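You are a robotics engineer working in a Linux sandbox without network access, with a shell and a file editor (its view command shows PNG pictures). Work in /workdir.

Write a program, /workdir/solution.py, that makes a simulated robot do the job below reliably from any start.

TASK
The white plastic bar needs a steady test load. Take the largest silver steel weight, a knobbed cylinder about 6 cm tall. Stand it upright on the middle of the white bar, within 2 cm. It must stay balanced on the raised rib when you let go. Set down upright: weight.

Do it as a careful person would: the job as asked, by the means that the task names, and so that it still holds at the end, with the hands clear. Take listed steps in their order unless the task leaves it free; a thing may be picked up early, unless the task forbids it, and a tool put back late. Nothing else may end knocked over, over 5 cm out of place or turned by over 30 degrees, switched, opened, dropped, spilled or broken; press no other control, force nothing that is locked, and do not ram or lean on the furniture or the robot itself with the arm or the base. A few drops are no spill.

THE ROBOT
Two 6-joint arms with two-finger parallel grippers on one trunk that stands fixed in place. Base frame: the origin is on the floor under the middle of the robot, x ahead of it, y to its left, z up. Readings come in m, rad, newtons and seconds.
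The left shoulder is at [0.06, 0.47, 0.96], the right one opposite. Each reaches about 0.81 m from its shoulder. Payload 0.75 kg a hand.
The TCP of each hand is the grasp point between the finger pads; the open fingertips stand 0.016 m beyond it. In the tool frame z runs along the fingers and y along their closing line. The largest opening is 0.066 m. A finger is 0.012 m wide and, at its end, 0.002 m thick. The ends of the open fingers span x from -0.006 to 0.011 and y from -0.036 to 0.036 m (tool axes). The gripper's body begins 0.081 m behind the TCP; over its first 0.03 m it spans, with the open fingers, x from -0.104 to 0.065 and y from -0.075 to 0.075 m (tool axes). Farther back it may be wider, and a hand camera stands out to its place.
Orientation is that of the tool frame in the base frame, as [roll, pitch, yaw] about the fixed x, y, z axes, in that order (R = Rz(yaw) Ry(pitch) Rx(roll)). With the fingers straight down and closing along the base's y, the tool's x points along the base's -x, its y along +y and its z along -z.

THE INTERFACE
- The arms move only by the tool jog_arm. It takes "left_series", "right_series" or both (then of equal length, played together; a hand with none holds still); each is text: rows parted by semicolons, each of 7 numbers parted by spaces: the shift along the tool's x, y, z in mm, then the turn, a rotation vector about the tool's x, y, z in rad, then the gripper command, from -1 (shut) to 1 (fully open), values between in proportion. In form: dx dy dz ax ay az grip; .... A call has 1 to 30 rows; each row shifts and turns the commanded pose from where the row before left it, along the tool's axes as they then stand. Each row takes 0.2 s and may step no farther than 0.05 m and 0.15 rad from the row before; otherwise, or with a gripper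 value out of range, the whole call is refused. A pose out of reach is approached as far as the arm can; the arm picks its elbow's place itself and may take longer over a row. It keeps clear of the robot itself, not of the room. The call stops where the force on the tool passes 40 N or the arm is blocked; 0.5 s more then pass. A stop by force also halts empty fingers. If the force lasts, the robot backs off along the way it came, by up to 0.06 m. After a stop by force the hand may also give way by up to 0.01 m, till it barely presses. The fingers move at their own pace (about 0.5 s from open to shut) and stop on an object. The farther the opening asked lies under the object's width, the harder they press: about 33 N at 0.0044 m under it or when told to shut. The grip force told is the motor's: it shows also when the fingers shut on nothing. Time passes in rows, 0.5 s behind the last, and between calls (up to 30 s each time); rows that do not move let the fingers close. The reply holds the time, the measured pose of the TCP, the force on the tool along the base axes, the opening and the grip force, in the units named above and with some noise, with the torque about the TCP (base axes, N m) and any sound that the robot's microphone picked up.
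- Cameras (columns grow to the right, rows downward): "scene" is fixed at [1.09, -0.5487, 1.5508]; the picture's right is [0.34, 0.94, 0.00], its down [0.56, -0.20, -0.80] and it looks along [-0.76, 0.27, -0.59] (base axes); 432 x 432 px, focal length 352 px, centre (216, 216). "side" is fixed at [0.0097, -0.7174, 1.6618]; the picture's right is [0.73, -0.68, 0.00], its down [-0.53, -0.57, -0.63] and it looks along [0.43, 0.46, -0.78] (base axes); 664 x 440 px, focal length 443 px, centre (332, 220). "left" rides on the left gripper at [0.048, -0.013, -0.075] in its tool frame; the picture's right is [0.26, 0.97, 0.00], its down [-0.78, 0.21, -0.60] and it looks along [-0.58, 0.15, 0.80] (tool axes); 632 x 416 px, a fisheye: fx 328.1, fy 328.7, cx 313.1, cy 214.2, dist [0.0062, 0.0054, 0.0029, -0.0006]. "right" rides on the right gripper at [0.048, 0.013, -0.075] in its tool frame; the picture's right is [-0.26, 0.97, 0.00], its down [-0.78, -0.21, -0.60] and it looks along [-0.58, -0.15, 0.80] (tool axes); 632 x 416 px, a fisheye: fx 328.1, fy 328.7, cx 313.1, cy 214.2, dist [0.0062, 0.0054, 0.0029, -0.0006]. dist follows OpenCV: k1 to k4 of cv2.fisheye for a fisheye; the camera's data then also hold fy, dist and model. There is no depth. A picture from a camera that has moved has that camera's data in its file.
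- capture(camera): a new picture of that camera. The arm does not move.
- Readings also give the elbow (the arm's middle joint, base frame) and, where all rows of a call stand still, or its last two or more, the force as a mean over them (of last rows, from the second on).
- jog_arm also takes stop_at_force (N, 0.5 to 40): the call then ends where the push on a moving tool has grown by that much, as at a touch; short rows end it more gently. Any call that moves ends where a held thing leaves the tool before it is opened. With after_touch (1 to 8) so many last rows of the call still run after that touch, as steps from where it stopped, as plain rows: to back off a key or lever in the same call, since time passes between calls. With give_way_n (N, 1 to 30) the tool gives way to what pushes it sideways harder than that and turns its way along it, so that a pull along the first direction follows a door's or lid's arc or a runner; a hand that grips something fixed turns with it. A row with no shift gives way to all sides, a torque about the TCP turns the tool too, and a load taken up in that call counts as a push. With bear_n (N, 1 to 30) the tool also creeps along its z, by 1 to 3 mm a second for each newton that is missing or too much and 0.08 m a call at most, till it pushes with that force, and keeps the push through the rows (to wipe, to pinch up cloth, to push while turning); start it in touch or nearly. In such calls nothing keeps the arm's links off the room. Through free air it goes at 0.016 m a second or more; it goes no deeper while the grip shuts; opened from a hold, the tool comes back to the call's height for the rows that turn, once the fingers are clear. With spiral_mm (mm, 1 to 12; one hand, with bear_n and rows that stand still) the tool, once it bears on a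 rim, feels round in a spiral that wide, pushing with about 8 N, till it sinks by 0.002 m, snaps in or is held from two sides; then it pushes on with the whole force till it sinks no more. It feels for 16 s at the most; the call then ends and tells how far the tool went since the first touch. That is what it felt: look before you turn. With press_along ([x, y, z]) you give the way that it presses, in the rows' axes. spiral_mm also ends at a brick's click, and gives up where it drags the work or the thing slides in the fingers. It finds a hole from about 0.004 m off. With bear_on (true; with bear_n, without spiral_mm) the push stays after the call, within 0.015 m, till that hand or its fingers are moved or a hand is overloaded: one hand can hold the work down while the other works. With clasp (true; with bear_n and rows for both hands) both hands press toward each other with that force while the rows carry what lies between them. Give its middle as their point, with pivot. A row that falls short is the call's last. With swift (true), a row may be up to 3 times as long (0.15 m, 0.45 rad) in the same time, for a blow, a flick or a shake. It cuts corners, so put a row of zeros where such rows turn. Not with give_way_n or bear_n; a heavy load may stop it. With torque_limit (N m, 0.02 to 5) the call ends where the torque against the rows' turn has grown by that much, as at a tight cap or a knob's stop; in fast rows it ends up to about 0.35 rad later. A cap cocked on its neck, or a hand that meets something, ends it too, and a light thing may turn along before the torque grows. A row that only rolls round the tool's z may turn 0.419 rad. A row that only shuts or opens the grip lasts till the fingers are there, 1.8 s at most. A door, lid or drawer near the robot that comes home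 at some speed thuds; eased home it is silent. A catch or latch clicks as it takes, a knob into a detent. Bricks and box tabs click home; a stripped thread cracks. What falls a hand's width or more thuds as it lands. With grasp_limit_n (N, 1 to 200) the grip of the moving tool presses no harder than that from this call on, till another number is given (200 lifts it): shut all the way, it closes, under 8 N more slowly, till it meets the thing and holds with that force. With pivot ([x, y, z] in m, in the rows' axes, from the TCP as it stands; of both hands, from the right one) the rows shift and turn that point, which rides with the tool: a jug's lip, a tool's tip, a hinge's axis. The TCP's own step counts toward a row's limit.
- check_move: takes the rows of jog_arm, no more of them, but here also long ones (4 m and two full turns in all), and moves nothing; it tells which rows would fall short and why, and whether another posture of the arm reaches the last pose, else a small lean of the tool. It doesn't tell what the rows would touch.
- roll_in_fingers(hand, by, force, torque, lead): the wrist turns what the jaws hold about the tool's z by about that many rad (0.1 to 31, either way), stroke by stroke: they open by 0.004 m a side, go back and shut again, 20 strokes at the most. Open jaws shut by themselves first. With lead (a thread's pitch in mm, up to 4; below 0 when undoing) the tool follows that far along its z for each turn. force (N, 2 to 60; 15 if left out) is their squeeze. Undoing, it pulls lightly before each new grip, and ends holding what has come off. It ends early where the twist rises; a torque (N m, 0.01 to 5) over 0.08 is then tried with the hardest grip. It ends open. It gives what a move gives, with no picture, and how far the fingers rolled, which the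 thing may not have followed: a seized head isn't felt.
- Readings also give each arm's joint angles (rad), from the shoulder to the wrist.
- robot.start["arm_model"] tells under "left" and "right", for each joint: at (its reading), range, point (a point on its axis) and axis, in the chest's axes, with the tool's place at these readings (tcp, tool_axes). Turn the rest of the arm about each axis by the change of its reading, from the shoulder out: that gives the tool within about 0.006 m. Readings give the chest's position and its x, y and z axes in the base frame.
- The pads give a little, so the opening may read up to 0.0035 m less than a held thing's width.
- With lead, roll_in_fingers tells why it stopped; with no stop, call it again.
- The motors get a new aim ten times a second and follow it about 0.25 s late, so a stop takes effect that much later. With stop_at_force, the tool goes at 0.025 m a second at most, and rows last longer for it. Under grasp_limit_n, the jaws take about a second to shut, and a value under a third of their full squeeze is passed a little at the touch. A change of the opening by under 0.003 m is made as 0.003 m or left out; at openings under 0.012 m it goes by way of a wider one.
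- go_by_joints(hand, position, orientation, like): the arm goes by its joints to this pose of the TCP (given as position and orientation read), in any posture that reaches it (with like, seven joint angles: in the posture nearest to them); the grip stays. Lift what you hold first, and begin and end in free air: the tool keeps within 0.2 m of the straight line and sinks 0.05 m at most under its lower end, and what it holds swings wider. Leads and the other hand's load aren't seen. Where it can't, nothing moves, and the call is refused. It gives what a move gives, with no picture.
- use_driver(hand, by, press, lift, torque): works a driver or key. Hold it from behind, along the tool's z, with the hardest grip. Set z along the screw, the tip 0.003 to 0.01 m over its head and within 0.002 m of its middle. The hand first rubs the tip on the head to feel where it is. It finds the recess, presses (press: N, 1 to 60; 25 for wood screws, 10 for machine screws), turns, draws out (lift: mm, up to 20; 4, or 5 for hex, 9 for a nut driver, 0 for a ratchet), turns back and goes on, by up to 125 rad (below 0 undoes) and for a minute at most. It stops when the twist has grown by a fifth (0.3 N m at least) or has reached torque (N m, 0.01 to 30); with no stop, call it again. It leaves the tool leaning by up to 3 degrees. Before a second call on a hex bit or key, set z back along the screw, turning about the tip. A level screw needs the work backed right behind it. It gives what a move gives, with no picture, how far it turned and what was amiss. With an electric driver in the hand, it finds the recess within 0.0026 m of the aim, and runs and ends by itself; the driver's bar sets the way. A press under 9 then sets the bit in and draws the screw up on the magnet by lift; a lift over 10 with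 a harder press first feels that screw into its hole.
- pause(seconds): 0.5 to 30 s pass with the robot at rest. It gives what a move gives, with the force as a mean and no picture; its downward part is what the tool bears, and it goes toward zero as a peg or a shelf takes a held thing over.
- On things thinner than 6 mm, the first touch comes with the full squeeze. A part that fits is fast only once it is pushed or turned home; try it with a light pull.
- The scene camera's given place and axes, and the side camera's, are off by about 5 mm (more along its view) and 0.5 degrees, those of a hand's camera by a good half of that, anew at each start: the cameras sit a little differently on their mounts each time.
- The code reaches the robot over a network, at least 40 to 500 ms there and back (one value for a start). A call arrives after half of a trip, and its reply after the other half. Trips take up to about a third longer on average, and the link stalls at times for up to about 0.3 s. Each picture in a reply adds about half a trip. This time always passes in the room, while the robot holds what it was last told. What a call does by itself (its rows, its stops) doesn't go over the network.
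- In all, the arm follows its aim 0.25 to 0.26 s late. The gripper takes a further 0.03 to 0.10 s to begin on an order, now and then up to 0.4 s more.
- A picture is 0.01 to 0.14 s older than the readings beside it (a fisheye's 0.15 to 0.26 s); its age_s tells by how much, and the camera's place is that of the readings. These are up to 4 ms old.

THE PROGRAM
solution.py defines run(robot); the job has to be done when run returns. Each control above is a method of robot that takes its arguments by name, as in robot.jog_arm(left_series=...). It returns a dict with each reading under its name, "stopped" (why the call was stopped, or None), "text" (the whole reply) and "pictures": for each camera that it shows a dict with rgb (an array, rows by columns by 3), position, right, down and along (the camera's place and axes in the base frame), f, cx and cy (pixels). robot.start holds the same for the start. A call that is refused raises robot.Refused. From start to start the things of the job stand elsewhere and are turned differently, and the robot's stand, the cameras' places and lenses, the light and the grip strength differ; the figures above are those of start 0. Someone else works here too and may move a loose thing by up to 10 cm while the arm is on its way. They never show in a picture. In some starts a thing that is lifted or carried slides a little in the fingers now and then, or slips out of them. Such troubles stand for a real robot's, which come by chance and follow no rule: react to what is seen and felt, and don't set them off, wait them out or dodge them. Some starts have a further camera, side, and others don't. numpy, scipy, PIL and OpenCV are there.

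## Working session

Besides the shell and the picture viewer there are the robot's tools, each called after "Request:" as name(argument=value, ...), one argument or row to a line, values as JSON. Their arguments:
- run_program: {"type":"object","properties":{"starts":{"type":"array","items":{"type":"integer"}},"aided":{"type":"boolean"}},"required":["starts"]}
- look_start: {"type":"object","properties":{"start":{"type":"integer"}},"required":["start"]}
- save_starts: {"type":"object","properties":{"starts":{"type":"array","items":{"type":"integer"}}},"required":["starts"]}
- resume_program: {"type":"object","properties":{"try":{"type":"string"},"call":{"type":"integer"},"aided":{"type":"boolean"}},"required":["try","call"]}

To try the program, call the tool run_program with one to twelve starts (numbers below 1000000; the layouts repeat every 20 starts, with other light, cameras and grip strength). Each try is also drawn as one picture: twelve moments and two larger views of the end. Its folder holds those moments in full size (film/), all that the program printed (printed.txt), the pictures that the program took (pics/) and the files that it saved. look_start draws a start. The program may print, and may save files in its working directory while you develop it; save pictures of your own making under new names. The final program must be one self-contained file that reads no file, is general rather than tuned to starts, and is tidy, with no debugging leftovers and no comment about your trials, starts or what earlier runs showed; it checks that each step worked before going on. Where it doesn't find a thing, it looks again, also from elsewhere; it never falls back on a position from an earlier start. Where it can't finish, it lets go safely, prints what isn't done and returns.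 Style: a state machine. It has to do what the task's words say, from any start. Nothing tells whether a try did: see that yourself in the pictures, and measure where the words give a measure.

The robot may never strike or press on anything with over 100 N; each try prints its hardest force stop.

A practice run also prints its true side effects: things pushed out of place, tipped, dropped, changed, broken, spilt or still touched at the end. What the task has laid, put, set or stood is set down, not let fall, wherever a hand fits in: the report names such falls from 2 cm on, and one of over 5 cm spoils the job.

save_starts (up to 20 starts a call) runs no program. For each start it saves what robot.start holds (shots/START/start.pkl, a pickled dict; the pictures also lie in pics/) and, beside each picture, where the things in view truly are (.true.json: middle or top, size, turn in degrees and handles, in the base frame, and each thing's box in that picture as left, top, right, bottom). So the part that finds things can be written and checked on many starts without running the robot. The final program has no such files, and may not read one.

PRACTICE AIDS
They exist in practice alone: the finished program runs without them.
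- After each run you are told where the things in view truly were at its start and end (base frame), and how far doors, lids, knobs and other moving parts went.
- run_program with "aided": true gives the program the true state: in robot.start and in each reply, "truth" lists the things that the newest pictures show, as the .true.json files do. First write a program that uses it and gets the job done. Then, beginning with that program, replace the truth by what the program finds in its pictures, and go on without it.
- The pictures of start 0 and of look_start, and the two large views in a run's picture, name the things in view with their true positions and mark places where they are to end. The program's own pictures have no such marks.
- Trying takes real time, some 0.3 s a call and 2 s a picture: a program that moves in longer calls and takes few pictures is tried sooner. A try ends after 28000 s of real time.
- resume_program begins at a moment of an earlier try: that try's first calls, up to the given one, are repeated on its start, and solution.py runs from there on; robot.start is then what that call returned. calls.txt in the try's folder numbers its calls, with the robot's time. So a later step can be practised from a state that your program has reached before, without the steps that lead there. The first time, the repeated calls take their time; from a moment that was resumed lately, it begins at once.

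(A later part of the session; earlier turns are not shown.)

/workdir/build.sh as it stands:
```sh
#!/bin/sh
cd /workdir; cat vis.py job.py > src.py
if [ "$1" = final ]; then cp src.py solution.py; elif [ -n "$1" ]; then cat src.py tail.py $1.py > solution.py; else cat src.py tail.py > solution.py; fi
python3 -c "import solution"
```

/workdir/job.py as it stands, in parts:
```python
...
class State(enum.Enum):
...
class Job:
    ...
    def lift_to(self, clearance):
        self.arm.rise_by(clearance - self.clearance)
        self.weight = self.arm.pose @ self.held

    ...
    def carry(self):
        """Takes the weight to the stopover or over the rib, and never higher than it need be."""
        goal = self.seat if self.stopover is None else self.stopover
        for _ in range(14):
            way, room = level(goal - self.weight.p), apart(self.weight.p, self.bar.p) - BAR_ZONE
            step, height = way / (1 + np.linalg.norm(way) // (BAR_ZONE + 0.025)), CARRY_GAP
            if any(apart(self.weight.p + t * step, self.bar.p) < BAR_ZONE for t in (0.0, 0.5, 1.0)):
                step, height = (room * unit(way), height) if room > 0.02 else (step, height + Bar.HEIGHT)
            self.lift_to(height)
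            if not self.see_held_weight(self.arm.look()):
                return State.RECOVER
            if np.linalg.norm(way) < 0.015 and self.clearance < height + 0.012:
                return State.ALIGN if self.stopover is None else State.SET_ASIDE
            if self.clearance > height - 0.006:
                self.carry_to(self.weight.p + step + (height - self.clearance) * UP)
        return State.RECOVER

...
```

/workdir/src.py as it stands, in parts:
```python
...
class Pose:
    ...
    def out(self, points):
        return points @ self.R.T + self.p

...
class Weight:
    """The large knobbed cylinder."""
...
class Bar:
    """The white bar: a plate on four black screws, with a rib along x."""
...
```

```bash
cd /workdir && cat lg.py; for r in 021_start207 021_start208 021_start205; do echo == $r; f=$(find runs/$r -name out.txt); grep -n "STATE" $f | head -8; n=$(grep -n "STATE grasp" $f | head -1 | cut -d: -f1); m=$(grep -n "STATE set_aside" $f | head -1 | cut -d: -f1); sed -n "${n},${m}p" $f | cut -c1-190 | sed -e 's/ lead.*F / F /' -e 's/ j .*//' ; done
```

```text
import sys,re
# compact view of a practice log: lg.py run first last
L=open(f'runs/{sys.argv[1]}/out.txt').read().split('\n'); out=[]; cur=''
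for l in L:
    l=l.replace('.0,',',').replace('.0]',']').replace(', ',',')
    s=l.strip()
    if s.startswith('move'):
        m=re.match(r'move (\w) t (\S+) at (\S+) miss (\S+) lead (\S+) rot (\S+) st (\S+) bend (\S+) F (\S+) w (\S+)',s)
        r=lambda x:'['+','.join('%.0f'%float(v) for v in x[1:-1].split(','))+']'
        out.append(f"{m[1]} {m[3]} miss{r(m[4])} lead{r(m[5])} rot{r(m[6])} F{m[9]}")
    elif s.startswith('pic'):
        m=re.match(r'pic (\d+) (\w+) call (\d+)(?: TRUE w .* tilt (\S+) w-seat (\S+) bar)?',s)
        t=f" | p{m[1]}c{m[3]}"+('' if m[2] in('left','right') else m[2])+(f" T{m[5]}{m[4]}°" if m[4] else '')
        if out and '|' not in out[-1] and not out[-1].startswith('STATE'): out[-1]+=t
        else: out.append(t)
    elif s.startswith('track'):
        m=re.match(r'track (\w)\w+ reach (\S+) lean \S+ score (\S+) seen (\S+) shift (\S+)',s)
        out[-1]+=f" {m[1]}{m[3][1:]}"+(f"/{m[4][1:]}" if m[1]=='B' else '')+f"~{max(abs(float(v)) for v in m[5][1:-1].split(',')):.0f}"
    elif s.startswith('held'): 
        m=re.match(r'held (\S+)',s); out[-1]+=' h'+'['+','.join('%.0f'%float(v) for v in m[1][1:-1].split(','))+']'
    elif s.startswith('rel'): m=re.match(r'rel (\S+) tilt (\S+)',s); out[-1]+=f" rel{m[1]}{m[2]}°"
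    elif s.startswith('seek'): out.append('  '+s[:s.find('])',s.find('])')+2)+2])
    else: out.append(s)
a=int(sys.argv[2]) if len(sys.argv)>2 else 0; b=int(sys.argv[3]) if len(sys.argv)>3 else 999
for i,l in enumerate(out):
    if a<=i<b or (a<0 and i>=len(out)+a): print(i,l)
== 021_start207
13:STATE survey -> State.PLAN 
19:STATE plan -> State.APPROACH right pitch 50 swerve -12 stop [0.442 0.027 0.802]
48:STATE approach -> State.GRASP 
53:STATE grasp -> State.CARRY 
57:STATE carry -> State.RECOVER 
58:STATE recover -> State.PUT_BACK 
59:STATE put_back -> State.SET_ASIDE 
73:STATE set_aside -> State.PLAN 
STATE grasp -> State.CARRY 
  move r t 49.1 at [0.481, -0.073, 0.835] miss [-3.9, -4.9, -18.3] F [5.0, 7.0, -14.0] w 0.0373
  move r t 51.1 at [0.482, -0.071, 0.864] miss [1.8, 1.7, 10.7] F [2.0, 2.0, -6.0] w 0.0292
  pic 15 right call 28
STATE carry -> State.RECOVER 
STATE recover -> State.PUT_BACK 
STATE put_back -> State.SET_ASIDE 
  move r t 52.8 at [0.486, -0.069, 0.864] miss [3.6, 2.4, 12.8] F [1.0, 3.0, 1.0] w 0.0292
  move r t 54.0 at [0.488, -0.067, 0.864] miss [1.7, 1.9, 11.5] F [-4.0, -4.0, 9.0] w 0.029
  move r t 55.3 at [0.49, -0.065, 0.864] miss [2.0, 2.0, 12.2] F [-6.0, -7.0, 16.0] w 0.029
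  grip 0.066 -> 0.0659 0.1
  move r t 58.5 at [0.485, -0.072, 0.848] miss [-2.8, -4.3, -21.5] F [8.0, 7.0, -10.0] w 0.0659
  move r t 60.0 at [0.483, -0.073, 0.867] miss [-2.0, -0.9, -2.9] F [4.0, 4.0, -7.0] w 0.0659
  move r t 62.5 at [0.436, -0.101, 0.903] miss [2.9, 2.9, 6.1] F [11.0, 11.0, -7.0] w 0.0659
  pic 16 right call 36
    track Weight reach 0.012 lean 0.06 score 0.54 seen 0.96 shift [-5.1, -5.6, -3.3] turn 1.6
    track Weight reach 0.012 lean 0.06 score 0.54 seen 0.96 shift [-13.5, -14.1, -3.3] turn 1.6
    track Weight reach 0.012 lean 0.06 score 0.54 seen 0.96 shift [3.4, -14.1, -3.3] turn 1.6
    track Weight reach 0.012 lean 0.06 score 0.54 seen 0.96 shift [3.5, 2.9, -3.3] turn 1.6
    track Weight reach 0.012 lean 0.06 score 0.54 seen 0.96 shift [-13.5, 2.9, -3.3] turn 1.6
STATE set_aside -> State.PLAN 
== 021_start208
13:STATE survey -> State.PLAN 
19:STATE plan -> State.APPROACH right pitch 50 swerve -12 stop [0.394 0.075 0.802]
44:STATE approach -> State.GRASP 
49:STATE grasp -> State.CARRY 
58:STATE carry -> State.RECOVER 
59:STATE recover -> State.PUT_BACK 
60:STATE put_back -> State.SET_ASIDE 
73:STATE set_aside -> State.PLAN 
STATE grasp -> State.CARRY 
  move r t 44.2 at [0.48, -0.066, 0.837] miss [-2.7, -3.4, -18.4] F [3.0, 2.0, -9.0] w 0.0371
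  move r t 45.5 at [0.477, -0.067, 0.847] miss [-2.1, -0.5, -8.5] F [3.0, 3.0, -12.0] w 0.0371
  move r t 46.5 at [0.477, -0.066, 0.855] miss [-0.6, 0.8, -1.0] F [2.0, 1.0, -14.0] w 0.0371
  pic 15 right call 30
    track Weight reach 0.004 lean 0.03 score 0.59 seen 0.79 shift [0.7, 0.5, -0.1] turn 1.6
    held [0.4, 4.1, -0.1] axis [-0.738, -0.006, -0.675]
  move r t 49.6 at [0.444, 0.003, 0.871] miss [9.7, 1.5, 18.7] F [-7.0, -12.0, 7.0] w 0.0317
  pic 16 right call 32
STATE carry -> State.RECOVER 
STATE recover -> State.PUT_BACK 
STATE put_back -> State.SET_ASIDE 
  move r t 51.0 at [0.446, 0.006, 0.871] miss [1.9, 2.6, 11.7] F [-6.0, -9.0, 12.0] w 0.0317
  grip 0.066 -> 0.0655 0.1
  move r t 54.9 at [0.44, 0.004, 0.864] miss [-6.7, -1.8, -30.6] F [2.0, -3.0, -4.0] w 0.0655
  move r t 56.1 at [0.439, 0.004, 0.886] miss [-1.0, -0.3, -8.3] F [1.0, -2.0, -8.0] w 0.0655
  move r t 57.2 at [0.438, 0.005, 0.895] miss [-0.2, 0.8, -0.1] F [0.0, -2.0, -8.0] w 0.0655
  move r t 59.6 at [0.397, -0.028, 0.936] miss [3.4, 4.6, 11.0] F [10.0, 13.0, -6.0] w 0.0655
  pic 17 right call 39
    track Weight reach 0.012 lean 0.06 score 0.66 seen 0.80 shift [0.1, -5.5, -3.3] turn 1.5
    track Weight reach 0.012 lean 0.06 score 0.67 seen 0.80 shift [-8.2, -13.9, -3.3] turn 1.5
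    track Weight reach 0.012 lean 0.06 score 0.66 seen 0.80 shift [8.6, -14.0, -3.3] turn 1.6
    track Weight reach 0.012 lean 0.06 score 0.67 seen 0.80 shift [8.5, 3.0, -3.2] turn 1.6
    track Weight reach 0.012 lean 0.06 score 0.67 seen 0.80 shift [-8.3, 3.0, -3.3] turn 1.5
STATE set_aside -> State.PLAN 
== 021_start205
13:STATE survey -> State.PLAN 
15:STATE plan -> State.APPROACH right pitch 50 swerve -12 stop None
28:STATE approach -> State.RECOVER 
34:STATE recover -> State.SURVEY 
47:STATE survey -> State.PLAN 
48:STATE plan -> State.APPROACH right pitch 50 swerve -12 stop None
73:STATE approach -> State.GRASP 
78:STATE grasp -> State.CARRY 
STATE grasp -> State.CARRY 
  move r t 74.9 at [0.512, -0.194, 0.843] miss [-4.3, -3.1, -17.1] F [4.0, 6.0, -14.0] w 0.0375
  move r t 76.2 at [0.511, -0.196, 0.856] miss [-1.2, -2.1, -3.7] F [-1.0, 2.0, -13.0] w 0.0375
  pic 17 right call 39
    track Weight reach 0.004 lean 0.03 score 0.52 seen 0.89 shift [0.6, 0.2, -0.1] turn 0.5
    held [1.9, -1.4, 0.5] axis [-0.769, -0.008, -0.639]
  move r t 80.4 at [0.487, -0.085, 0.87] miss [8.5, -1.4, 13.0] F [-8.0, -10.0, 4.0] w 0.0321
  move r t 81.9 at [0.482, -0.086, 0.88] miss [-5.2, -0.2, -17.0] F [1.0, -2.0, -13.0] w 0.0321
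  move r t 83.2 at [0.482, -0.085, 0.897] miss [0.1, 0.3, -0.0] F [2.0, -1.0, -14.0] w 0.0321
  pic 18 right call 43
STATE carry -> State.RECOVER 
STATE recover -> State.PUT_BACK 
STATE put_back -> State.SET_ASIDE 
  move r t 84.6 at [0.487, -0.081, 0.902] miss [5.3, 4.6, 16.8] F [1.0, 2.0, 2.0] w 0.0321
  move r t 85.9 at [0.487, -0.08, 0.89] miss [0.1, 0.3, 0.4] F [2.0, 3.0, 1.0] w 0.0321
  move r t 87.2 at [0.487, -0.08, 0.878] miss [-0.6, 0.2, -0.8] F [2.0, 3.0, 1.0] w 0.0321
  move r t 88.5 at [0.488, -0.079, 0.87] miss [1.2, 0.7, 4.8] F [-2.0, -1.0, 4.0] w 0.0321
  move r t 89.8 at [0.491, -0.078, 0.87] miss [2.9, 1.2, 11.2] F [-5.0, -6.0, 11.0] w 0.0321
  grip 0.066 -> 0.066 0.1
  move r t 92.8 at [0.484, -0.083, 0.858] miss [-4.3, -4.5, -25.4] F [3.0, 2.0, -9.0] w 0.066
  move r t 94.1 at [0.484, -0.083, 0.881] miss [-0.5, -0.5, -2.1] F [0.0, -1.0, -8.0] w 0.066
  move r t 96.6 at [0.435, -0.108, 0.921] miss [4.0, 4.1, 10.0] F [11.0, 12.0, -5.0] w 0.066
  pic 19 right call 53
    track Weight reach 0.012 lean 0.06 score 0.61 seen 0.92 shift [2.8, 1.7, 1.2] turn 1.6
    track Weight reach 0.012 lean 0.06 score 0.61 seen 0.92 shift [-5.6, -6.8, 1.2] turn 1.6
    track Weight reach 0.012 lean 0.06 score 0.61 seen 0.92 shift [11.3, -6.8, 1.3] turn 1.6
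    track Weight reach 0.012 lean 0.06 score 0.61 seen 0.92 shift [11.2, 10.2, 1.3] turn 1.6
    track Weight reach 0.012 lean 0.06 score 0.61 seen 0.92 shift [-5.6, 10.2, 1.2] turn 1.6
STATE set_aside -> State.PLAN 
```

View /workdir/runs/021_start207/film.png

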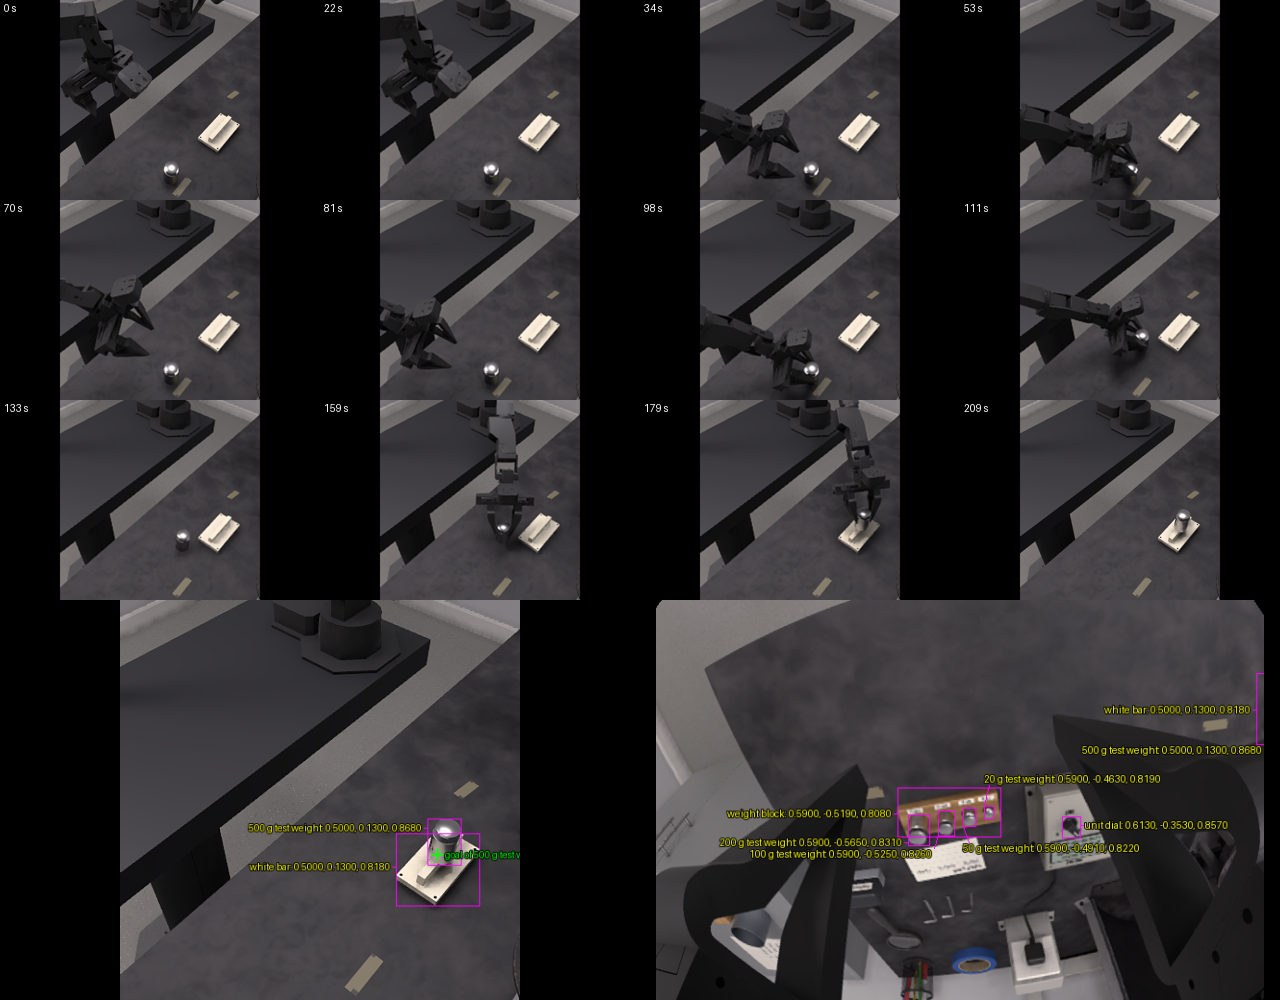

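```bash
cd /workdir && export OMP_NUM_THREADS=1 && python3 - <<'E'
s=open('job.py').read()
a="""            self.lift_to(height)
            if not self.see_held_weight"""
b="""            if self.grips_body:
                self.lift_to(height)
            if not self.see_held_weight"""
assert a in s; s=s.replace(a,b)
open('job.py','w').write(s)
E
./build.sh && echo ok
cat > ends.py <<'E'
import sys,glob,re
# per try: lowering rounds, last offsets before release, smallest scores
for d in sorted(glob.glob(f'runs/{sys.argv[1]}_*')):
    L=open(d+'/out.txt').read().split('\n')
    ia=[i for i,l in enumerate(L) if l.startswith('STATE carry -> State.ALIGN')]
    il=[i for i,l in enumerate(L) if l.startswith('STATE lower')]
    if not ia or not il: print(d,'no lower'); continue
    seg=L[ia[-1]:il[-1]]
    rel=[l.split('trim')[0].strip()[4:] for l in seg if l.strip().startswith('rel')]
    B=[(float(m[1]),float(m[2])) for l in seg for m in [re.search(r'track Bar.*score (\S+) seen (\S+)',l)] if m]
    W=[float(m[1]) for l in seg for m in [re.search(r'track Weight.*score (\S+)',l)] if m]
    after=[l.split('trim')[0].strip()[4:] for l in L[il[-1]:] if l.strip().startswith('rel')]
    print(d[5:],'n',len(rel),'first',rel[0],'last',rel[-1],'| B1',max(B[:5]),'Bmin',min(b for b,_ in B[5:]),'Wmin',min(W),'| after',after[-1] if after else None)
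E
python3 ends.py 021
```

```text
ok
021_start200 n 10 first [7.6, -2.7, 22.8] tilt 0.4 last [0.6, -1.0, 0.3] tilt 1.1 | B1 (0.83, 0.38) Bmin 0.68 Wmin 0.64 | after [-1.3, -1.7, 0.2] tilt 0.7
021_start204 n 13 first [9.9, -2.1, 26.5] tilt 2.5 last [-0.4, -1.9, -0.3] tilt 1.4 | B1 (0.88, 0.29) Bmin 0.75 Wmin 0.45 | after [1.6, -3.7, -1.0] tilt 0.3
021_start205 n 8 first [-13.3, -13.2, 19.8] tilt 1.3 last [-0.1, -0.3, 0.3] tilt 0.4 | B1 (0.82, 0.38) Bmin 0.73 Wmin 0.26 | after [0.7, -0.7, -0.9] tilt 0.8
021_start207 n 10 first [2.7, -2.3, 22.2] tilt 1.1 last [0.8, 0.7, 0.3] tilt 1.2 | B1 (0.82, 0.47) Bmin 0.68 Wmin 0.68 | after [-1.7, -0.7, -0.6] tilt 1.0
021_start208 n 13 first [-1.3, -4.3, 21.9] tilt 0.9 last [-0.7, 0.4, 0.8] tilt 2.1 | B1 (0.81, 0.33) Bmin 0.63 Wmin 0.61 | after [-2.8, -2.3, -0.6] tilt 0.9
021_start212 n 7 first [5.2, -6.6, 23.3] tilt 0.5 last [0.3, 1.2, -0.2] tilt 0.5 | B1 (0.81, 0.53) Bmin 0.67 Wmin 0.68 | after [-3.1, -0.7, -0.2] tilt 1.2
021_start215 n 5 first [-0.4, -5.4, 18.5] tilt 5.2 last [-1.6, -0.1, 1.3] tilt 2.7 | B1 (0.79, 0.28) Bmin 0.69 Wmin 0.64 | after [-3.0, -3.2, -0.6] tilt 0.3
021_start218 n 4 first [8.2, 0.6, 16.7] tilt 2.8 last [4.6, 1.1, -0.4] tilt 0.6 | B1 (0.67, 0.49) Bmin 0.61 Wmin 0.48 | after [-0.1, -1.6, -0.5] tilt 0.7
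```

Request:
run_program(
  starts=[301,302,303,306,309,310,311,313,314,316,317,319],
)

```text
start 301: the program ran to its end; ended at 205 s after 119 calls; force stops 0; side effects: none; picture: runs/022_start301/film.png
truly, at the start (base frame, m): 500 g test weight middle [0.43, -0.12, 0.831], turned -90.0 degrees; white bar middle [0.45, 0.08, 0.818], turned -90.0 degrees; meter switch middle [0.563, -0.267, 0.857], turned to 60.0 degrees (shut 0.0, open 60.0); log button middle [0.537, -0.335, 0.852], slid to -0.0 (shut 0.0, open 0.004); tare button middle [0.575, -0.313, 0.852], slid to -0.0 (shut 0.0, open 0.004); clear button middle [0.575, -0.357, 0.852], slid to -0.0 (shut 0.0, open 0.004); rubber tip middle [0.695, -0.175, 0.937], turned -90.0 degrees; plus jog button middle [0.542, 0.273, 0.856], slid to -0.0 (shut 0.0, open 0.004); unit dial middle [0.563, -0.403, 0.857], turned to -40.0 degrees (shut -40.0, open 40.0); stop knob middle [0.593, 0.249, 0.879], slid to 0.0 (shut 0.0, open 0.008); minus jog button middle [0.542, 0.313, 0.856], slid to -0.0 (shut 0.0, open 0.004); touch probe middle [0.695, -0.175, 0.872], turned -90.0 degrees; turntable middle [0.704, 0.0, 0.909], turned to 90.0 degrees (shut 0.0, open 90.0); probe stand middle [0.695, -0.175, 0.827], turned -90.0 degrees; force plate middle [0.722, 0.0, 0.937], slid to -0.0 (shut 0.0, open 0.0)
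truly, at the end (base frame, m): 500 g test weight middle [0.449, 0.081, 0.868], turned -67.0 degrees; white bar middle [0.45, 0.08, 0.818], turned -90.0 degrees; unit dial middle [0.563, -0.403, 0.857], turned to -40.0 degrees (shut -40.0, open 40.0); sweep button middle [0.542, 0.357, 0.856], slid to -0.0 (shut 0.0, open 0.004); log button middle [0.537, -0.335, 0.852], slid to -0.0 (shut 0.0, open 0.004); 20 g test weight middle [0.54, -0.513, 0.819], turned -90.0 degrees; 50 g test weight middle [0.54, -0.541, 0.822], turned -90.0 degrees; 100 g test weight middle [0.54, -0.575, 0.826], turned -90.0 degrees; clear button middle [0.575, -0.357, 0.852], slid to -0.0 (shut 0.0, open 0.004); minus jog button middle [0.542, 0.313, 0.856], slid to -0.0 (shut 0.0, open 0.004); speed dial middle [0.589, 0.373, 0.861], turned to 40.0 degrees (shut -40.0, open 40.0); weight block middle [0.54, -0.569, 0.808], turned -90.0 degrees; 200 g test weight middle [0.54, -0.615, 0.831], turned -90.0 degrees; tare button middle [0.575, -0.313, 0.852], slid to -0.0 (shut 0.0, open 0.004); plus jog button middle [0.542, 0.273, 0.856], slid to -0.0 (shut 0.0, open 0.004); meter switch middle [0.563, -0.267, 0.857], turned to 60.0 degrees (shut 0.0, open 60.0)
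truly, parts that move: meter switch turns from 0 (shut) to 60 (open) degrees: 60 at the start, 60 to 60 on the way, 60 at the end; log button slides from 0 (shut) to 4 (open) mm: -0 at the start, -0 to -0 on the way, -0 at the end; tare button slides from 0 (shut) to 4 (open) mm: -0 at the start, -0 to -0 on the way, -0 at the end; clear button slides from 0 (shut) to 4 (open) mm: -0 at the start, -0 to -0 on the way, -0 at the end; plus jog button slides from 0 (shut) to 4 (open) mm: -0 at the start, -0 to -0 on the way, -0 at the end; unit dial turns from -40 (shut) to 40 (open) degrees: -40 at the start, -40 to -40 on the way, -40 at the end; stop knob slides from 0 (shut) to 8 (open) mm: 0 at the start, 0 to 0 on the way, 0 at the end; minus jog button slides from 0 (shut) to 4 (open) mm: -0 at the start, -0 to -0 on the way, -0 at the end
The weight stands on the middle of the rib.
survey plan(r50/-12) approach recover survey plan(l50/-12) approach grasp carry recover put_back set_aside plan(l50/12) approach grasp carry align lower release check

start 302: the program ran to its end; ended at 132 s after 76 calls; force stops 0; side effects: none; picture: runs/022_start302/film.png
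truly, at the start (base frame, m): 500 g test weight middle [0.43, -0.12, 0.831], turned -90.0 degrees; white bar middle [0.45, 0.08, 0.818], turned -90.0 degrees; meter switch middle [0.563, -0.267, 0.857], turned to 60.0 degrees (shut 0.0, open 60.0); tare button middle [0.575, -0.313, 0.852], slid to -0.0 (shut 0.0, open 0.004); clear button middle [0.575, -0.357, 0.852], slid to -0.0 (shut 0.0, open 0.004); rubber tip middle [0.695, -0.175, 0.937], turned -90.0 degrees; plus jog button middle [0.542, 0.273, 0.856], slid to -0.0 (shut 0.0, open 0.004); touch probe middle [0.695, -0.175, 0.872], turned -90.0 degrees; stop knob middle [0.593, 0.249, 0.879], slid to 0.0 (shut 0.0, open 0.008); turntable middle [0.704, 0.0, 0.909], turned to 90.0 degrees (shut 0.0, open 90.0); minus jog button middle [0.542, 0.313, 0.856], slid to -0.0 (shut 0.0, open 0.004); force plate middle [0.722, 0.0, 0.937], slid to -0.0 (shut 0.0, open 0.0); probe stand middle [0.695, -0.175, 0.827], turned -90.0 degrees; sweep button middle [0.542, 0.357, 0.856], slid to -0.0 (shut 0.0, open 0.004)
truly, at the end (base frame, m): 500 g test weight middle [0.45, 0.079, 0.868], turned -60.0 degrees; white bar middle [0.45, 0.08, 0.818], turned -90.0 degrees; go button middle [0.542, 0.437, 0.856], slid to -0.0 (shut 0.0, open 0.004); home button middle [0.542, 0.397, 0.856], slid to -0.0 (shut 0.0, open 0.004); sweep button middle [0.542, 0.357, 0.856], slid to -0.0 (shut 0.0, open 0.004); unit dial middle [0.563, -0.403, 0.857], turned to -40.0 degrees (shut -40.0, open 40.0); drive switch middle [0.589, 0.433, 0.861], turned to 60.0 degrees (shut 0.0, open 60.0); minus jog button middle [0.542, 0.313, 0.856], slid to -0.0 (shut 0.0, open 0.004); speed dial middle [0.589, 0.373, 0.861], turned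 to 40.0 degrees (shut -40.0, open 40.0); 20 g test weight middle [0.54, -0.513, 0.819], turned -90.0 degrees; 50 g test weight middle [0.54, -0.541, 0.822], turned -90.0 degrees; 100 g test weight middle [0.54, -0.575, 0.826], turned -90.0 degrees; clear button middle [0.575, -0.357, 0.852], slid to -0.0 (shut 0.0, open 0.004); thin bar middle [0.55, 0.585, 0.818], turned -87.0 degrees; plus jog button middle [0.542, 0.273, 0.856], slid to -0.0 (shut 0.0, open 0.004); 200 g test weight middle [0.54, -0.615, 0.831], turned -90.0 degrees
truly, parts that move: meter switch turns from 0 (shut) to 60 (open) degrees: 60 at the start, 60 to 60 on the way, 60 at the end; tare button slides from 0 (shut) to 4 (open) mm: -0 at the start, -0 to -0 on the way, -0 at the end; clear button slides from 0 (shut) to 4 (open) mm: -0 at the start, -0 to -0 on the way, -0 at the end; plus jog button slides from 0 (shut) to 4 (open) mm: -0 at the start, -0 to -0 on the way, -0 at the end; stop knob slides from 0 (shut) to 8 (open) mm: 0 at the start, 0 to 0 on the way, 0 at the end; turntable turns from 0 (shut) to 90 (open) degrees: 90 at the start, 90 to 90 on the way, 90 at the end; minus jog button slides from 0 (shut) to 4 (open) mm: -0 at the start, -0 to -0 on the way, -0 at the end; force plate slides from 0 (shut) to 0 (open) mm: -0 at the start, -0 to -0 on the way, -0 at the end
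The weight stands on the middle of the rib.
survey plan(r50/-12) approach recover survey plan(r50/-12) approach grasp carry align lower release check

start 303: the program ran to its end; ended at 107 s after 67 calls; force stops 0; side effects: none; picture: runs/022_start303/film.png
truly, at the start (base frame, m): 500 g test weight middle [0.43, -0.12, 0.831], turned -90.0 degrees; white bar middle [0.45, 0.08, 0.818], turned -90.0 degrees; meter switch middle [0.563, -0.267, 0.857], turned to 60.0 degrees (shut 0.0, open 60.0); log button middle [0.537, -0.335, 0.852], slid to -0.0 (shut 0.0, open 0.004); tare button middle [0.575, -0.313, 0.852], slid to -0.0 (shut 0.0, open 0.004); clear button middle [0.575, -0.357, 0.852], slid to -0.0 (shut 0.0, open 0.004); plus jog button middle [0.542, 0.273, 0.856], slid to -0.0 (shut 0.0, open 0.004); unit dial middle [0.563, -0.403, 0.857], turned to -40.0 degrees (shut -40.0, open 40.0); rubber tip middle [0.695, -0.175, 0.937], turned -90.0 degrees; stop knob middle [0.593, 0.249, 0.879], slid to 0.0 (shut 0.0, open 0.008); touch probe middle [0.695, -0.175, 0.872], turned -90.0 degrees
truly, at the end (base frame, m): 500 g test weight middle [0.451, 0.076, 0.868], turned -82.0 degrees; white bar middle [0.45, 0.08, 0.818], turned -90.0 degrees; go button middle [0.542, 0.437, 0.856], slid to -0.0 (shut 0.0, open 0.004); unit dial middle [0.563, -0.403, 0.857], turned to -40.0 degrees (shut -40.0, open 40.0); log button middle [0.537, -0.335, 0.852], slid to -0.0 (shut 0.0, open 0.004); 20 g test weight middle [0.54, -0.513, 0.819], turned -90.0 degrees; 50 g test weight middle [0.54, -0.541, 0.822], turned -90.0 degrees; 100 g test weight middle [0.54, -0.575, 0.826], turned -90.0 degrees; thin bar middle [0.55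, 0.585, 0.818], turned -87.0 degrees; plus jog button middle [0.542, 0.273, 0.856], slid to -0.0 (shut 0.0, open 0.004); 200 g test weight middle [0.54, -0.615, 0.831], turned -90.0 degrees; weight block middle [0.54, -0.569, 0.808], turned -90.0 degrees; stop knob middle [0.593, 0.249, 0.879], slid to 0.0 (shut 0.0, open 0.008); meter switch middle [0.563, -0.267, 0.857], turned to 60.0 degrees (shut 0.0, open 60.0); angle dial middle [0.631, 0.307, 0.861], turned to 120.0 degrees (shut -120.0, open 120.0); broad block middle [0.655, 0.59, 0.818], turned -94.0 degrees
truly, parts that move: meter switch turns from 0 (shut) to 60 (open) degrees: 60 at the start, 60 to 60 on the way, 60 at the end; log button slides from 0 (shut) to 4 (open) mm: -0 at the start, -0 to -0 on the way, -0 at the end; tare button slides from 0 (shut) to 4 (open) mm: -0 at the start, -0 to -0 on the way, -0 at the end; clear button slides from 0 (shut) to 4 (open) mm: -0 at the start, -0 to -0 on the way, -0 at the end; plus jog button slides from 0 (shut) to 4 (open) mm: -0 at the start, -0 to -0 on the way, -0 at the end; unit dial turns from -40 (shut) to 40 (open) degrees: -40 at the start, -40 to -40 on the way, -40 at the end; stop knob slides from 0 (shut) to 8 (open) mm: 0 at the start, 0 to 0 on the way, 0 at the end; go button slides from 0 (shut) to 4 (open) mm: -0 at the start, -0 to -0 on the way, -0 at the end
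The weight stands on the middle of the rib.
survey plan(r50/12) approach grasp carry align lower release check

start 306: the program ran to its end; ended at 96 s after 55 calls; force stops 0; side effects: none; picture: runs/022_start306/film.png
truly, at the start (base frame, m): 500 g test weight middle [0.43, -0.12, 0.831], turned -90.0 degrees; white bar middle [0.45, 0.08, 0.818], turned -90.0 degrees; meter switch middle [0.563, -0.267, 0.857], turned to 60.0 degrees (shut 0.0, open 60.0); log button middle [0.537, -0.335, 0.852], slid to -0.0 (shut 0.0, open 0.004); tare button middle [0.575, -0.313, 0.852], slid to -0.0 (shut 0.0, open 0.004); plus jog button middle [0.542, 0.273, 0.856], slid to -0.0 (shut 0.0, open 0.004); clear button middle [0.575, -0.357, 0.852], slid to -0.0 (shut 0.0, open 0.004); unit dial middle [0.563, -0.403, 0.857], turned to -40.0 degrees (shut -40.0, open 40.0); stop knob middle [0.593, 0.249, 0.879], slid to 0.0 (shut 0.0, open 0.008); rubber tip middle [0.695, -0.175, 0.937], turned -90.0 degrees; minus jog button middle [0.542, 0.313, 0.856], slid to -0.0 (shut 0.0, open 0.004); sweep button middle [0.542, 0.357, 0.856], slid to -0.0 (shut 0.0, open 0.004); touch probe middle [0.695, -0.175, 0.872], turned -90.0 degrees; turntable middle [0.704, 0.0, 0.909], turned to 90.0 degrees (shut 0.0, open 90.0); home button middle [0.542, 0.397, 0.856], slid to -0.0 (shut 0.0, open 0.004)
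truly, at the end (base frame, m): 500 g test weight middle [0.45, 0.081, 0.868], turned -79.0 degrees; white bar middle [0.45, 0.08, 0.818], turned -90.0 degrees; home button middle [0.542, 0.397, 0.856], slid to -0.0 (shut 0.0, open 0.004); sweep button middle [0.542, 0.357, 0.856], slid to -0.0 (shut 0.0, open 0.004); unit dial middle [0.563, -0.403, 0.857], turned to -40.0 degrees (shut -40.0, open 40.0); minus jog button middle [0.542, 0.313, 0.856], slid to -0.0 (shut 0.0, open 0.004); log button middle [0.537, -0.335, 0.852], slid to -0.0 (shut 0.0, open 0.004); speed dial middle [0.589, 0.373, 0.861], turned to 40.0 degrees (shut -40.0, open 40.0); 20 g test weight middle [0.54, -0.513, 0.819], turned -90.0 degrees; 50 g test weight middle [0.54, -0.541, 0.822], turned -90.0 degrees; 100 g test weight middle [0.54, -0.575, 0.826], turned -90.0 degrees; clear button middle [0.575, -0.357, 0.852], slid to -0.0 (shut 0.0, open 0.004); thin bar middle [0.55, 0.585, 0.818], turned -87.0 degrees; plus jog button middle [0.542, 0.273, 0.856], slid to -0.0 (shut 0.0, open 0.004); 200 g test weight middle [0.54, -0.615, 0.831], turned -90.0 degrees; weight block middle [0.54, -0.569, 0.808], turned -90.0 degrees
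truly, parts that move: meter switch turns from 0 (shut) to 60 (open) degrees: 60 at the start, 60 to 60 on the way, 60 at the end; log button slides from 0 (shut) to 4 (open) mm: -0 at the start, -0 to -0 on the way, -0 at the end; tare button slides from 0 (shut) to 4 (open) mm: -0 at the start, -0 to -0 on the way, -0 at the end; plus jog button slides from 0 (shut) to 4 (open) mm: -0 at the start, -0 to -0 on the way, -0 at the end; clear button slides from 0 (shut) to 4 (open) mm: -0 at the start, -0 to -0 on the way, -0 at the end; unit dial turns from -40 (shut) to 40 (open) degrees: -40 at the start, -40 to -40 on the way, -40 at the end; stop knob slides from 0 (shut) to 8 (open) mm: 0 at the start, 0 to 0 on the way, 0 at the end; minus jog button slides from 0 (shut) to 4 (open) mm: -0 at the start, -0 to -0 on the way, -0 at the end
The weight stands on the middle of the rib.
survey plan(r50/-12) approach grasp carry align lower release check

start 309: the program ran to its end; ended at 91 s after 55 calls; force stops 0; side effects: none; picture: runs/022_start309/film.png
truly, at the start (base frame, m): 500 g test weight middle [0.43, -0.12, 0.831], turned -90.0 degrees; white bar middle [0.45, 0.08, 0.818], turned -90.0 degrees; meter switch middle [0.563, -0.267, 0.857], turned to 60.0 degrees (shut 0.0, open 60.0); log button middle [0.537, -0.335, 0.852], slid to -0.0 (shut 0.0, open 0.004); tare button middle [0.575, -0.313, 0.852], slid to -0.0 (shut 0.0, open 0.004); plus jog button middle [0.542, 0.273, 0.856], slid to -0.0 (shut 0.0, open 0.004); stop knob middle [0.593, 0.249, 0.879], slid to 0.0 (shut 0.0, open 0.008); rubber tip middle [0.695, -0.175, 0.937], turned -90.0 degrees; minus jog button middle [0.542, 0.313, 0.856], slid to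 -0.0 (shut 0.0, open 0.004); sweep button middle [0.542, 0.357, 0.856], slid to -0.0 (shut 0.0, open 0.004); touch probe middle [0.695, -0.175, 0.872], turned -90.0 degrees; turntable middle [0.704, 0.0, 0.909], turned to 90.0 degrees (shut 0.0, open 90.0)
truly, at the end (base frame, m): 500 g test weight middle [0.45, 0.081, 0.868], turned -77.0 degrees; white bar middle [0.45, 0.08, 0.818], turned -90.0 degrees; go button middle [0.542, 0.437, 0.856], slid to -0.0 (shut 0.0, open 0.004); home button middle [0.542, 0.397, 0.856], slid to -0.0 (shut 0.0, open 0.004); sweep button middle [0.542, 0.357, 0.856], slid to -0.0 (shut 0.0, open 0.004); drive switch middle [0.589, 0.433, 0.861], turned to 60.0 degrees (shut 0.0, open 60.0); unit dial middle [0.563, -0.403, 0.857], turned to -40.0 degrees (shut -40.0, open 40.0); minus jog button middle [0.542, 0.313, 0.856], slid to -0.0 (shut 0.0, open 0.004); speed dial middle [0.589, 0.373, 0.861], turned to 40.0 degrees (shut -40.0, open 40.0); log button middle [0.537, -0.335, 0.852], slid to -0.0 (shut 0.0, open 0.004); 20 g test weight middle [0.54, -0.513, 0.819], turned -90.0 degrees; 50 g test weight middle [0.54, -0.541, 0.822], turned -90.0 degrees; clear button middle [0.575, -0.357, 0.852], slid to -0.0 (shut 0.0, open 0.004); thin bar middle [0.55, 0.585, 0.818], turned -87.0 degrees; 100 g test weight middle [0.54, -0.575, 0.826], turned -90.0 degrees; plus jog button middle [0.542, 0.273, 0.856], slid to -0.0 (shut 0.0, open 0.004)
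truly, parts that move: meter switch turns from 0 (shut) to 60 (open) degrees: 60 at the start, 60 to 60 on the way, 60 at the end; log button slides from 0 (shut) to 4 (open) mm: -0 at the start, -0 to -0 on the way, -0 at the end; tare button slides from 0 (shut) to 4 (open) mm: -0 at the start, -0 to -0 on the way, -0 at the end; plus jog button slides from 0 (shut) to 4 (open) mm: -0 at the start, -0 to -0 on the way, -0 at the end; stop knob slides from 0 (shut) to 8 (open) mm: 0 at the start, 0 to 0 on the way, 0 at the end; minus jog button slides from 0 (shut) to 4 (open) mm: -0 at the start, -0 to -0 on the way, -0 at the end; sweep button slides from 0 (shut) to 4 (open) mm: -0 at the start, -0 to -0 on the way, -0 at the end; turntable turns from 0 (shut) to 90 (open) degrees: 90 at the start, 90 to 90 on the way, 90 at the end
The weight stands on the middle of the rib.
survey plan(r50/-12) approach grasp carry align lower release check

start 310: the program ran to its end; ended at 382 s after 251 calls; force stops 3, the hardest at 40 N; side effects: none; picture: runs/022_start310/film.png
truly, at the start (base frame, m): 500 g test weight middle [0.43, -0.12, 0.831], turned -90.0 degrees; white bar middle [0.45, 0.08, 0.818], turned -90.0 degrees; meter switch middle [0.563, -0.267, 0.857], turned to 60.0 degrees (shut 0.0, open 60.0); plus jog button middle [0.542, 0.273, 0.856], slid to -0.0 (shut 0.0, open 0.004); log button middle [0.537, -0.335, 0.852], slid to -0.0 (shut 0.0, open 0.004); stop knob middle [0.593, 0.249, 0.879], slid to 0.0 (shut 0.0, open 0.008); minus jog button middle [0.542, 0.313, 0.856], slid to -0.0 (shut 0.0, open 0.004); tare button middle [0.575, -0.313, 0.852], slid to -0.0 (shut 0.0, open 0.004); sweep button middle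 [0.542, 0.357, 0.856], slid to -0.0 (shut 0.0, open 0.004); clear button middle [0.575, -0.357, 0.852], slid to -0.0 (shut 0.0, open 0.004); rubber tip middle [0.695, -0.175, 0.937], turned -90.0 degrees; home button middle [0.542, 0.397, 0.856], slid to -0.0 (shut 0.0, open 0.004); angle dial middle [0.631, 0.307, 0.861], turned to 120.0 degrees (shut -120.0, open 120.0); speed dial middle [0.589, 0.373, 0.861], turned to 40.0 degrees (shut -40.0, open 40.0); touch probe middle [0.695, -0.175, 0.872], turned -90.0 degrees; go button middle [0.542, 0.437, 0.856], slid to -0.0 (shut 0.0, open 0.004)
truly, at the end (base frame, m): 500 g test weight middle [0.45, 0.079, 0.868], turned -59.0 degrees; white bar middle [0.45, 0.08, 0.818], turned -90.0 degrees; go button middle [0.542, 0.437, 0.856], slid to -0.0 (shut 0.0, open 0.004); home button middle [0.542, 0.397, 0.856], slid to -0.0 (shut 0.0, open 0.004); sweep button middle [0.542, 0.357, 0.856], slid to -0.0 (shut 0.0, open 0.004); unit dial middle [0.563, -0.403, 0.857], turned to -40.0 degrees (shut -40.0, open 40.0); drive switch middle [0.589, 0.433, 0.861], turned to 60.0 degrees (shut 0.0, open 60.0); log button middle [0.537, -0.335, 0.852], slid to -0.0 (shut 0.0, open 0.004); 20 g test weight middle [0.54, -0.513, 0.819], turned -90.0 degrees; 50 g test weight middle [0.54, -0.541, 0.822], turned -90.0 degrees; minus jog button middle [0.542, 0.313, 0.856], slid to -0.0 (shut 0.0, open 0.004); speed dial middle [0.589, 0.373, 0.861], turned to 40.0 degrees (shut -40.0, open 40.0); 100 g test weight middle [0.54, -0.575, 0.826], turned -90.0 degrees; clear button middle [0.575, -0.357, 0.852], slid to -0.0 (shut 0.0, open 0.004); thin bar middle [0.55, 0.585, 0.818], turned -87.0 degrees; 200 g test weight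 middle [0.54, -0.615, 0.831], turned -90.0 degrees
truly, parts that move: meter switch turns from 0 (shut) to 60 (open) degrees: 60 at the start, 60 to 60 on the way, 60 at the end; plus jog button slides from 0 (shut) to 4 (open) mm: -0 at the start, -0 to -0 on the way, -0 at the end; log button slides from 0 (shut) to 4 (open) mm: -0 at the start, -0 to -0 on the way, -0 at the end; stop knob slides from 0 (shut) to 8 (open) mm: 0 at the start, 0 to 0 on the way, 0 at the end; minus jog button slides from 0 (shut) to 4 (open) mm: -0 at the start, -0 to -0 on the way, -0 at the end; tare button slides from 0 (shut) to 4 (open) mm: -0 at the start, -0 to -0 on the way, -0 at the end; sweep button slides from 0 (shut) to 4 (open) mm: -0 at the start, -0 to -0 on the way, -0 at the end; clear button slides from 0 (shut) to 4 (open) mm: -0 at the start, -0 to -0 on the way, -0 at the end
Hindered while trying to lower the weight onto the rib: stopped in row 3 (right hand): the force on the tool passed its limit at 40 N (the readings are from after the stop); the commanded pose is now the measured one
Hindered while trying to lower the weight onto the rib: stopped in row 2 (right hand): the force on the tool passed its limit at 40 N (the readings are from after the stop); the commanded pose is now the measured one
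Hindered while trying to take the weight away from the bar: stopped in row 2 (right hand): the force on the tool passed its limit at 40 N (the readings are from after the stop); the commanded pose is now the measured one
The weight stands on the middle of the rib.
survey plan(r50/-12) approach recover survey plan(r50/-12) approach grasp carry align lower recover carry align lower recover carry align recover carry align recover put_back recover put_back set_aside plan(r50/-12) approach grasp carry align lower release check

start 311: the program ran to its end; ended at 196 s after 116 calls; force stops 0; side effects: none; picture: runs/022_start311/film.png
truly, at the start (base frame, m): 500 g test weight middle [0.53, -0.07, 0.831], turned -90.0 degrees; white bar middle [0.55, 0.13, 0.818], turned -90.0 degrees; plus jog button middle [0.642, 0.323, 0.856], slid to -0.0 (shut 0.0, open 0.004); minus jog button middle [0.642, 0.363, 0.856], slid to -0.0 (shut 0.0, open 0.004); 200 g test weight middle [0.64, -0.565, 0.831], turned -90.0 degrees; stop knob middle [0.693, 0.299, 0.879], slid to 0.0 (shut 0.0, open 0.008); 100 g test weight middle [0.64, -0.525, 0.826], turned -90.0 degrees; sweep button middle [0.642, 0.407, 0.856], slid to -0.0 (shut 0.0, open 0.004); weight block middle [0.64, -0.519, 0.808], turned -90.0 degrees; 50 g test weight middle [0.64, -0.491, 0.822], turned -90.0 degrees
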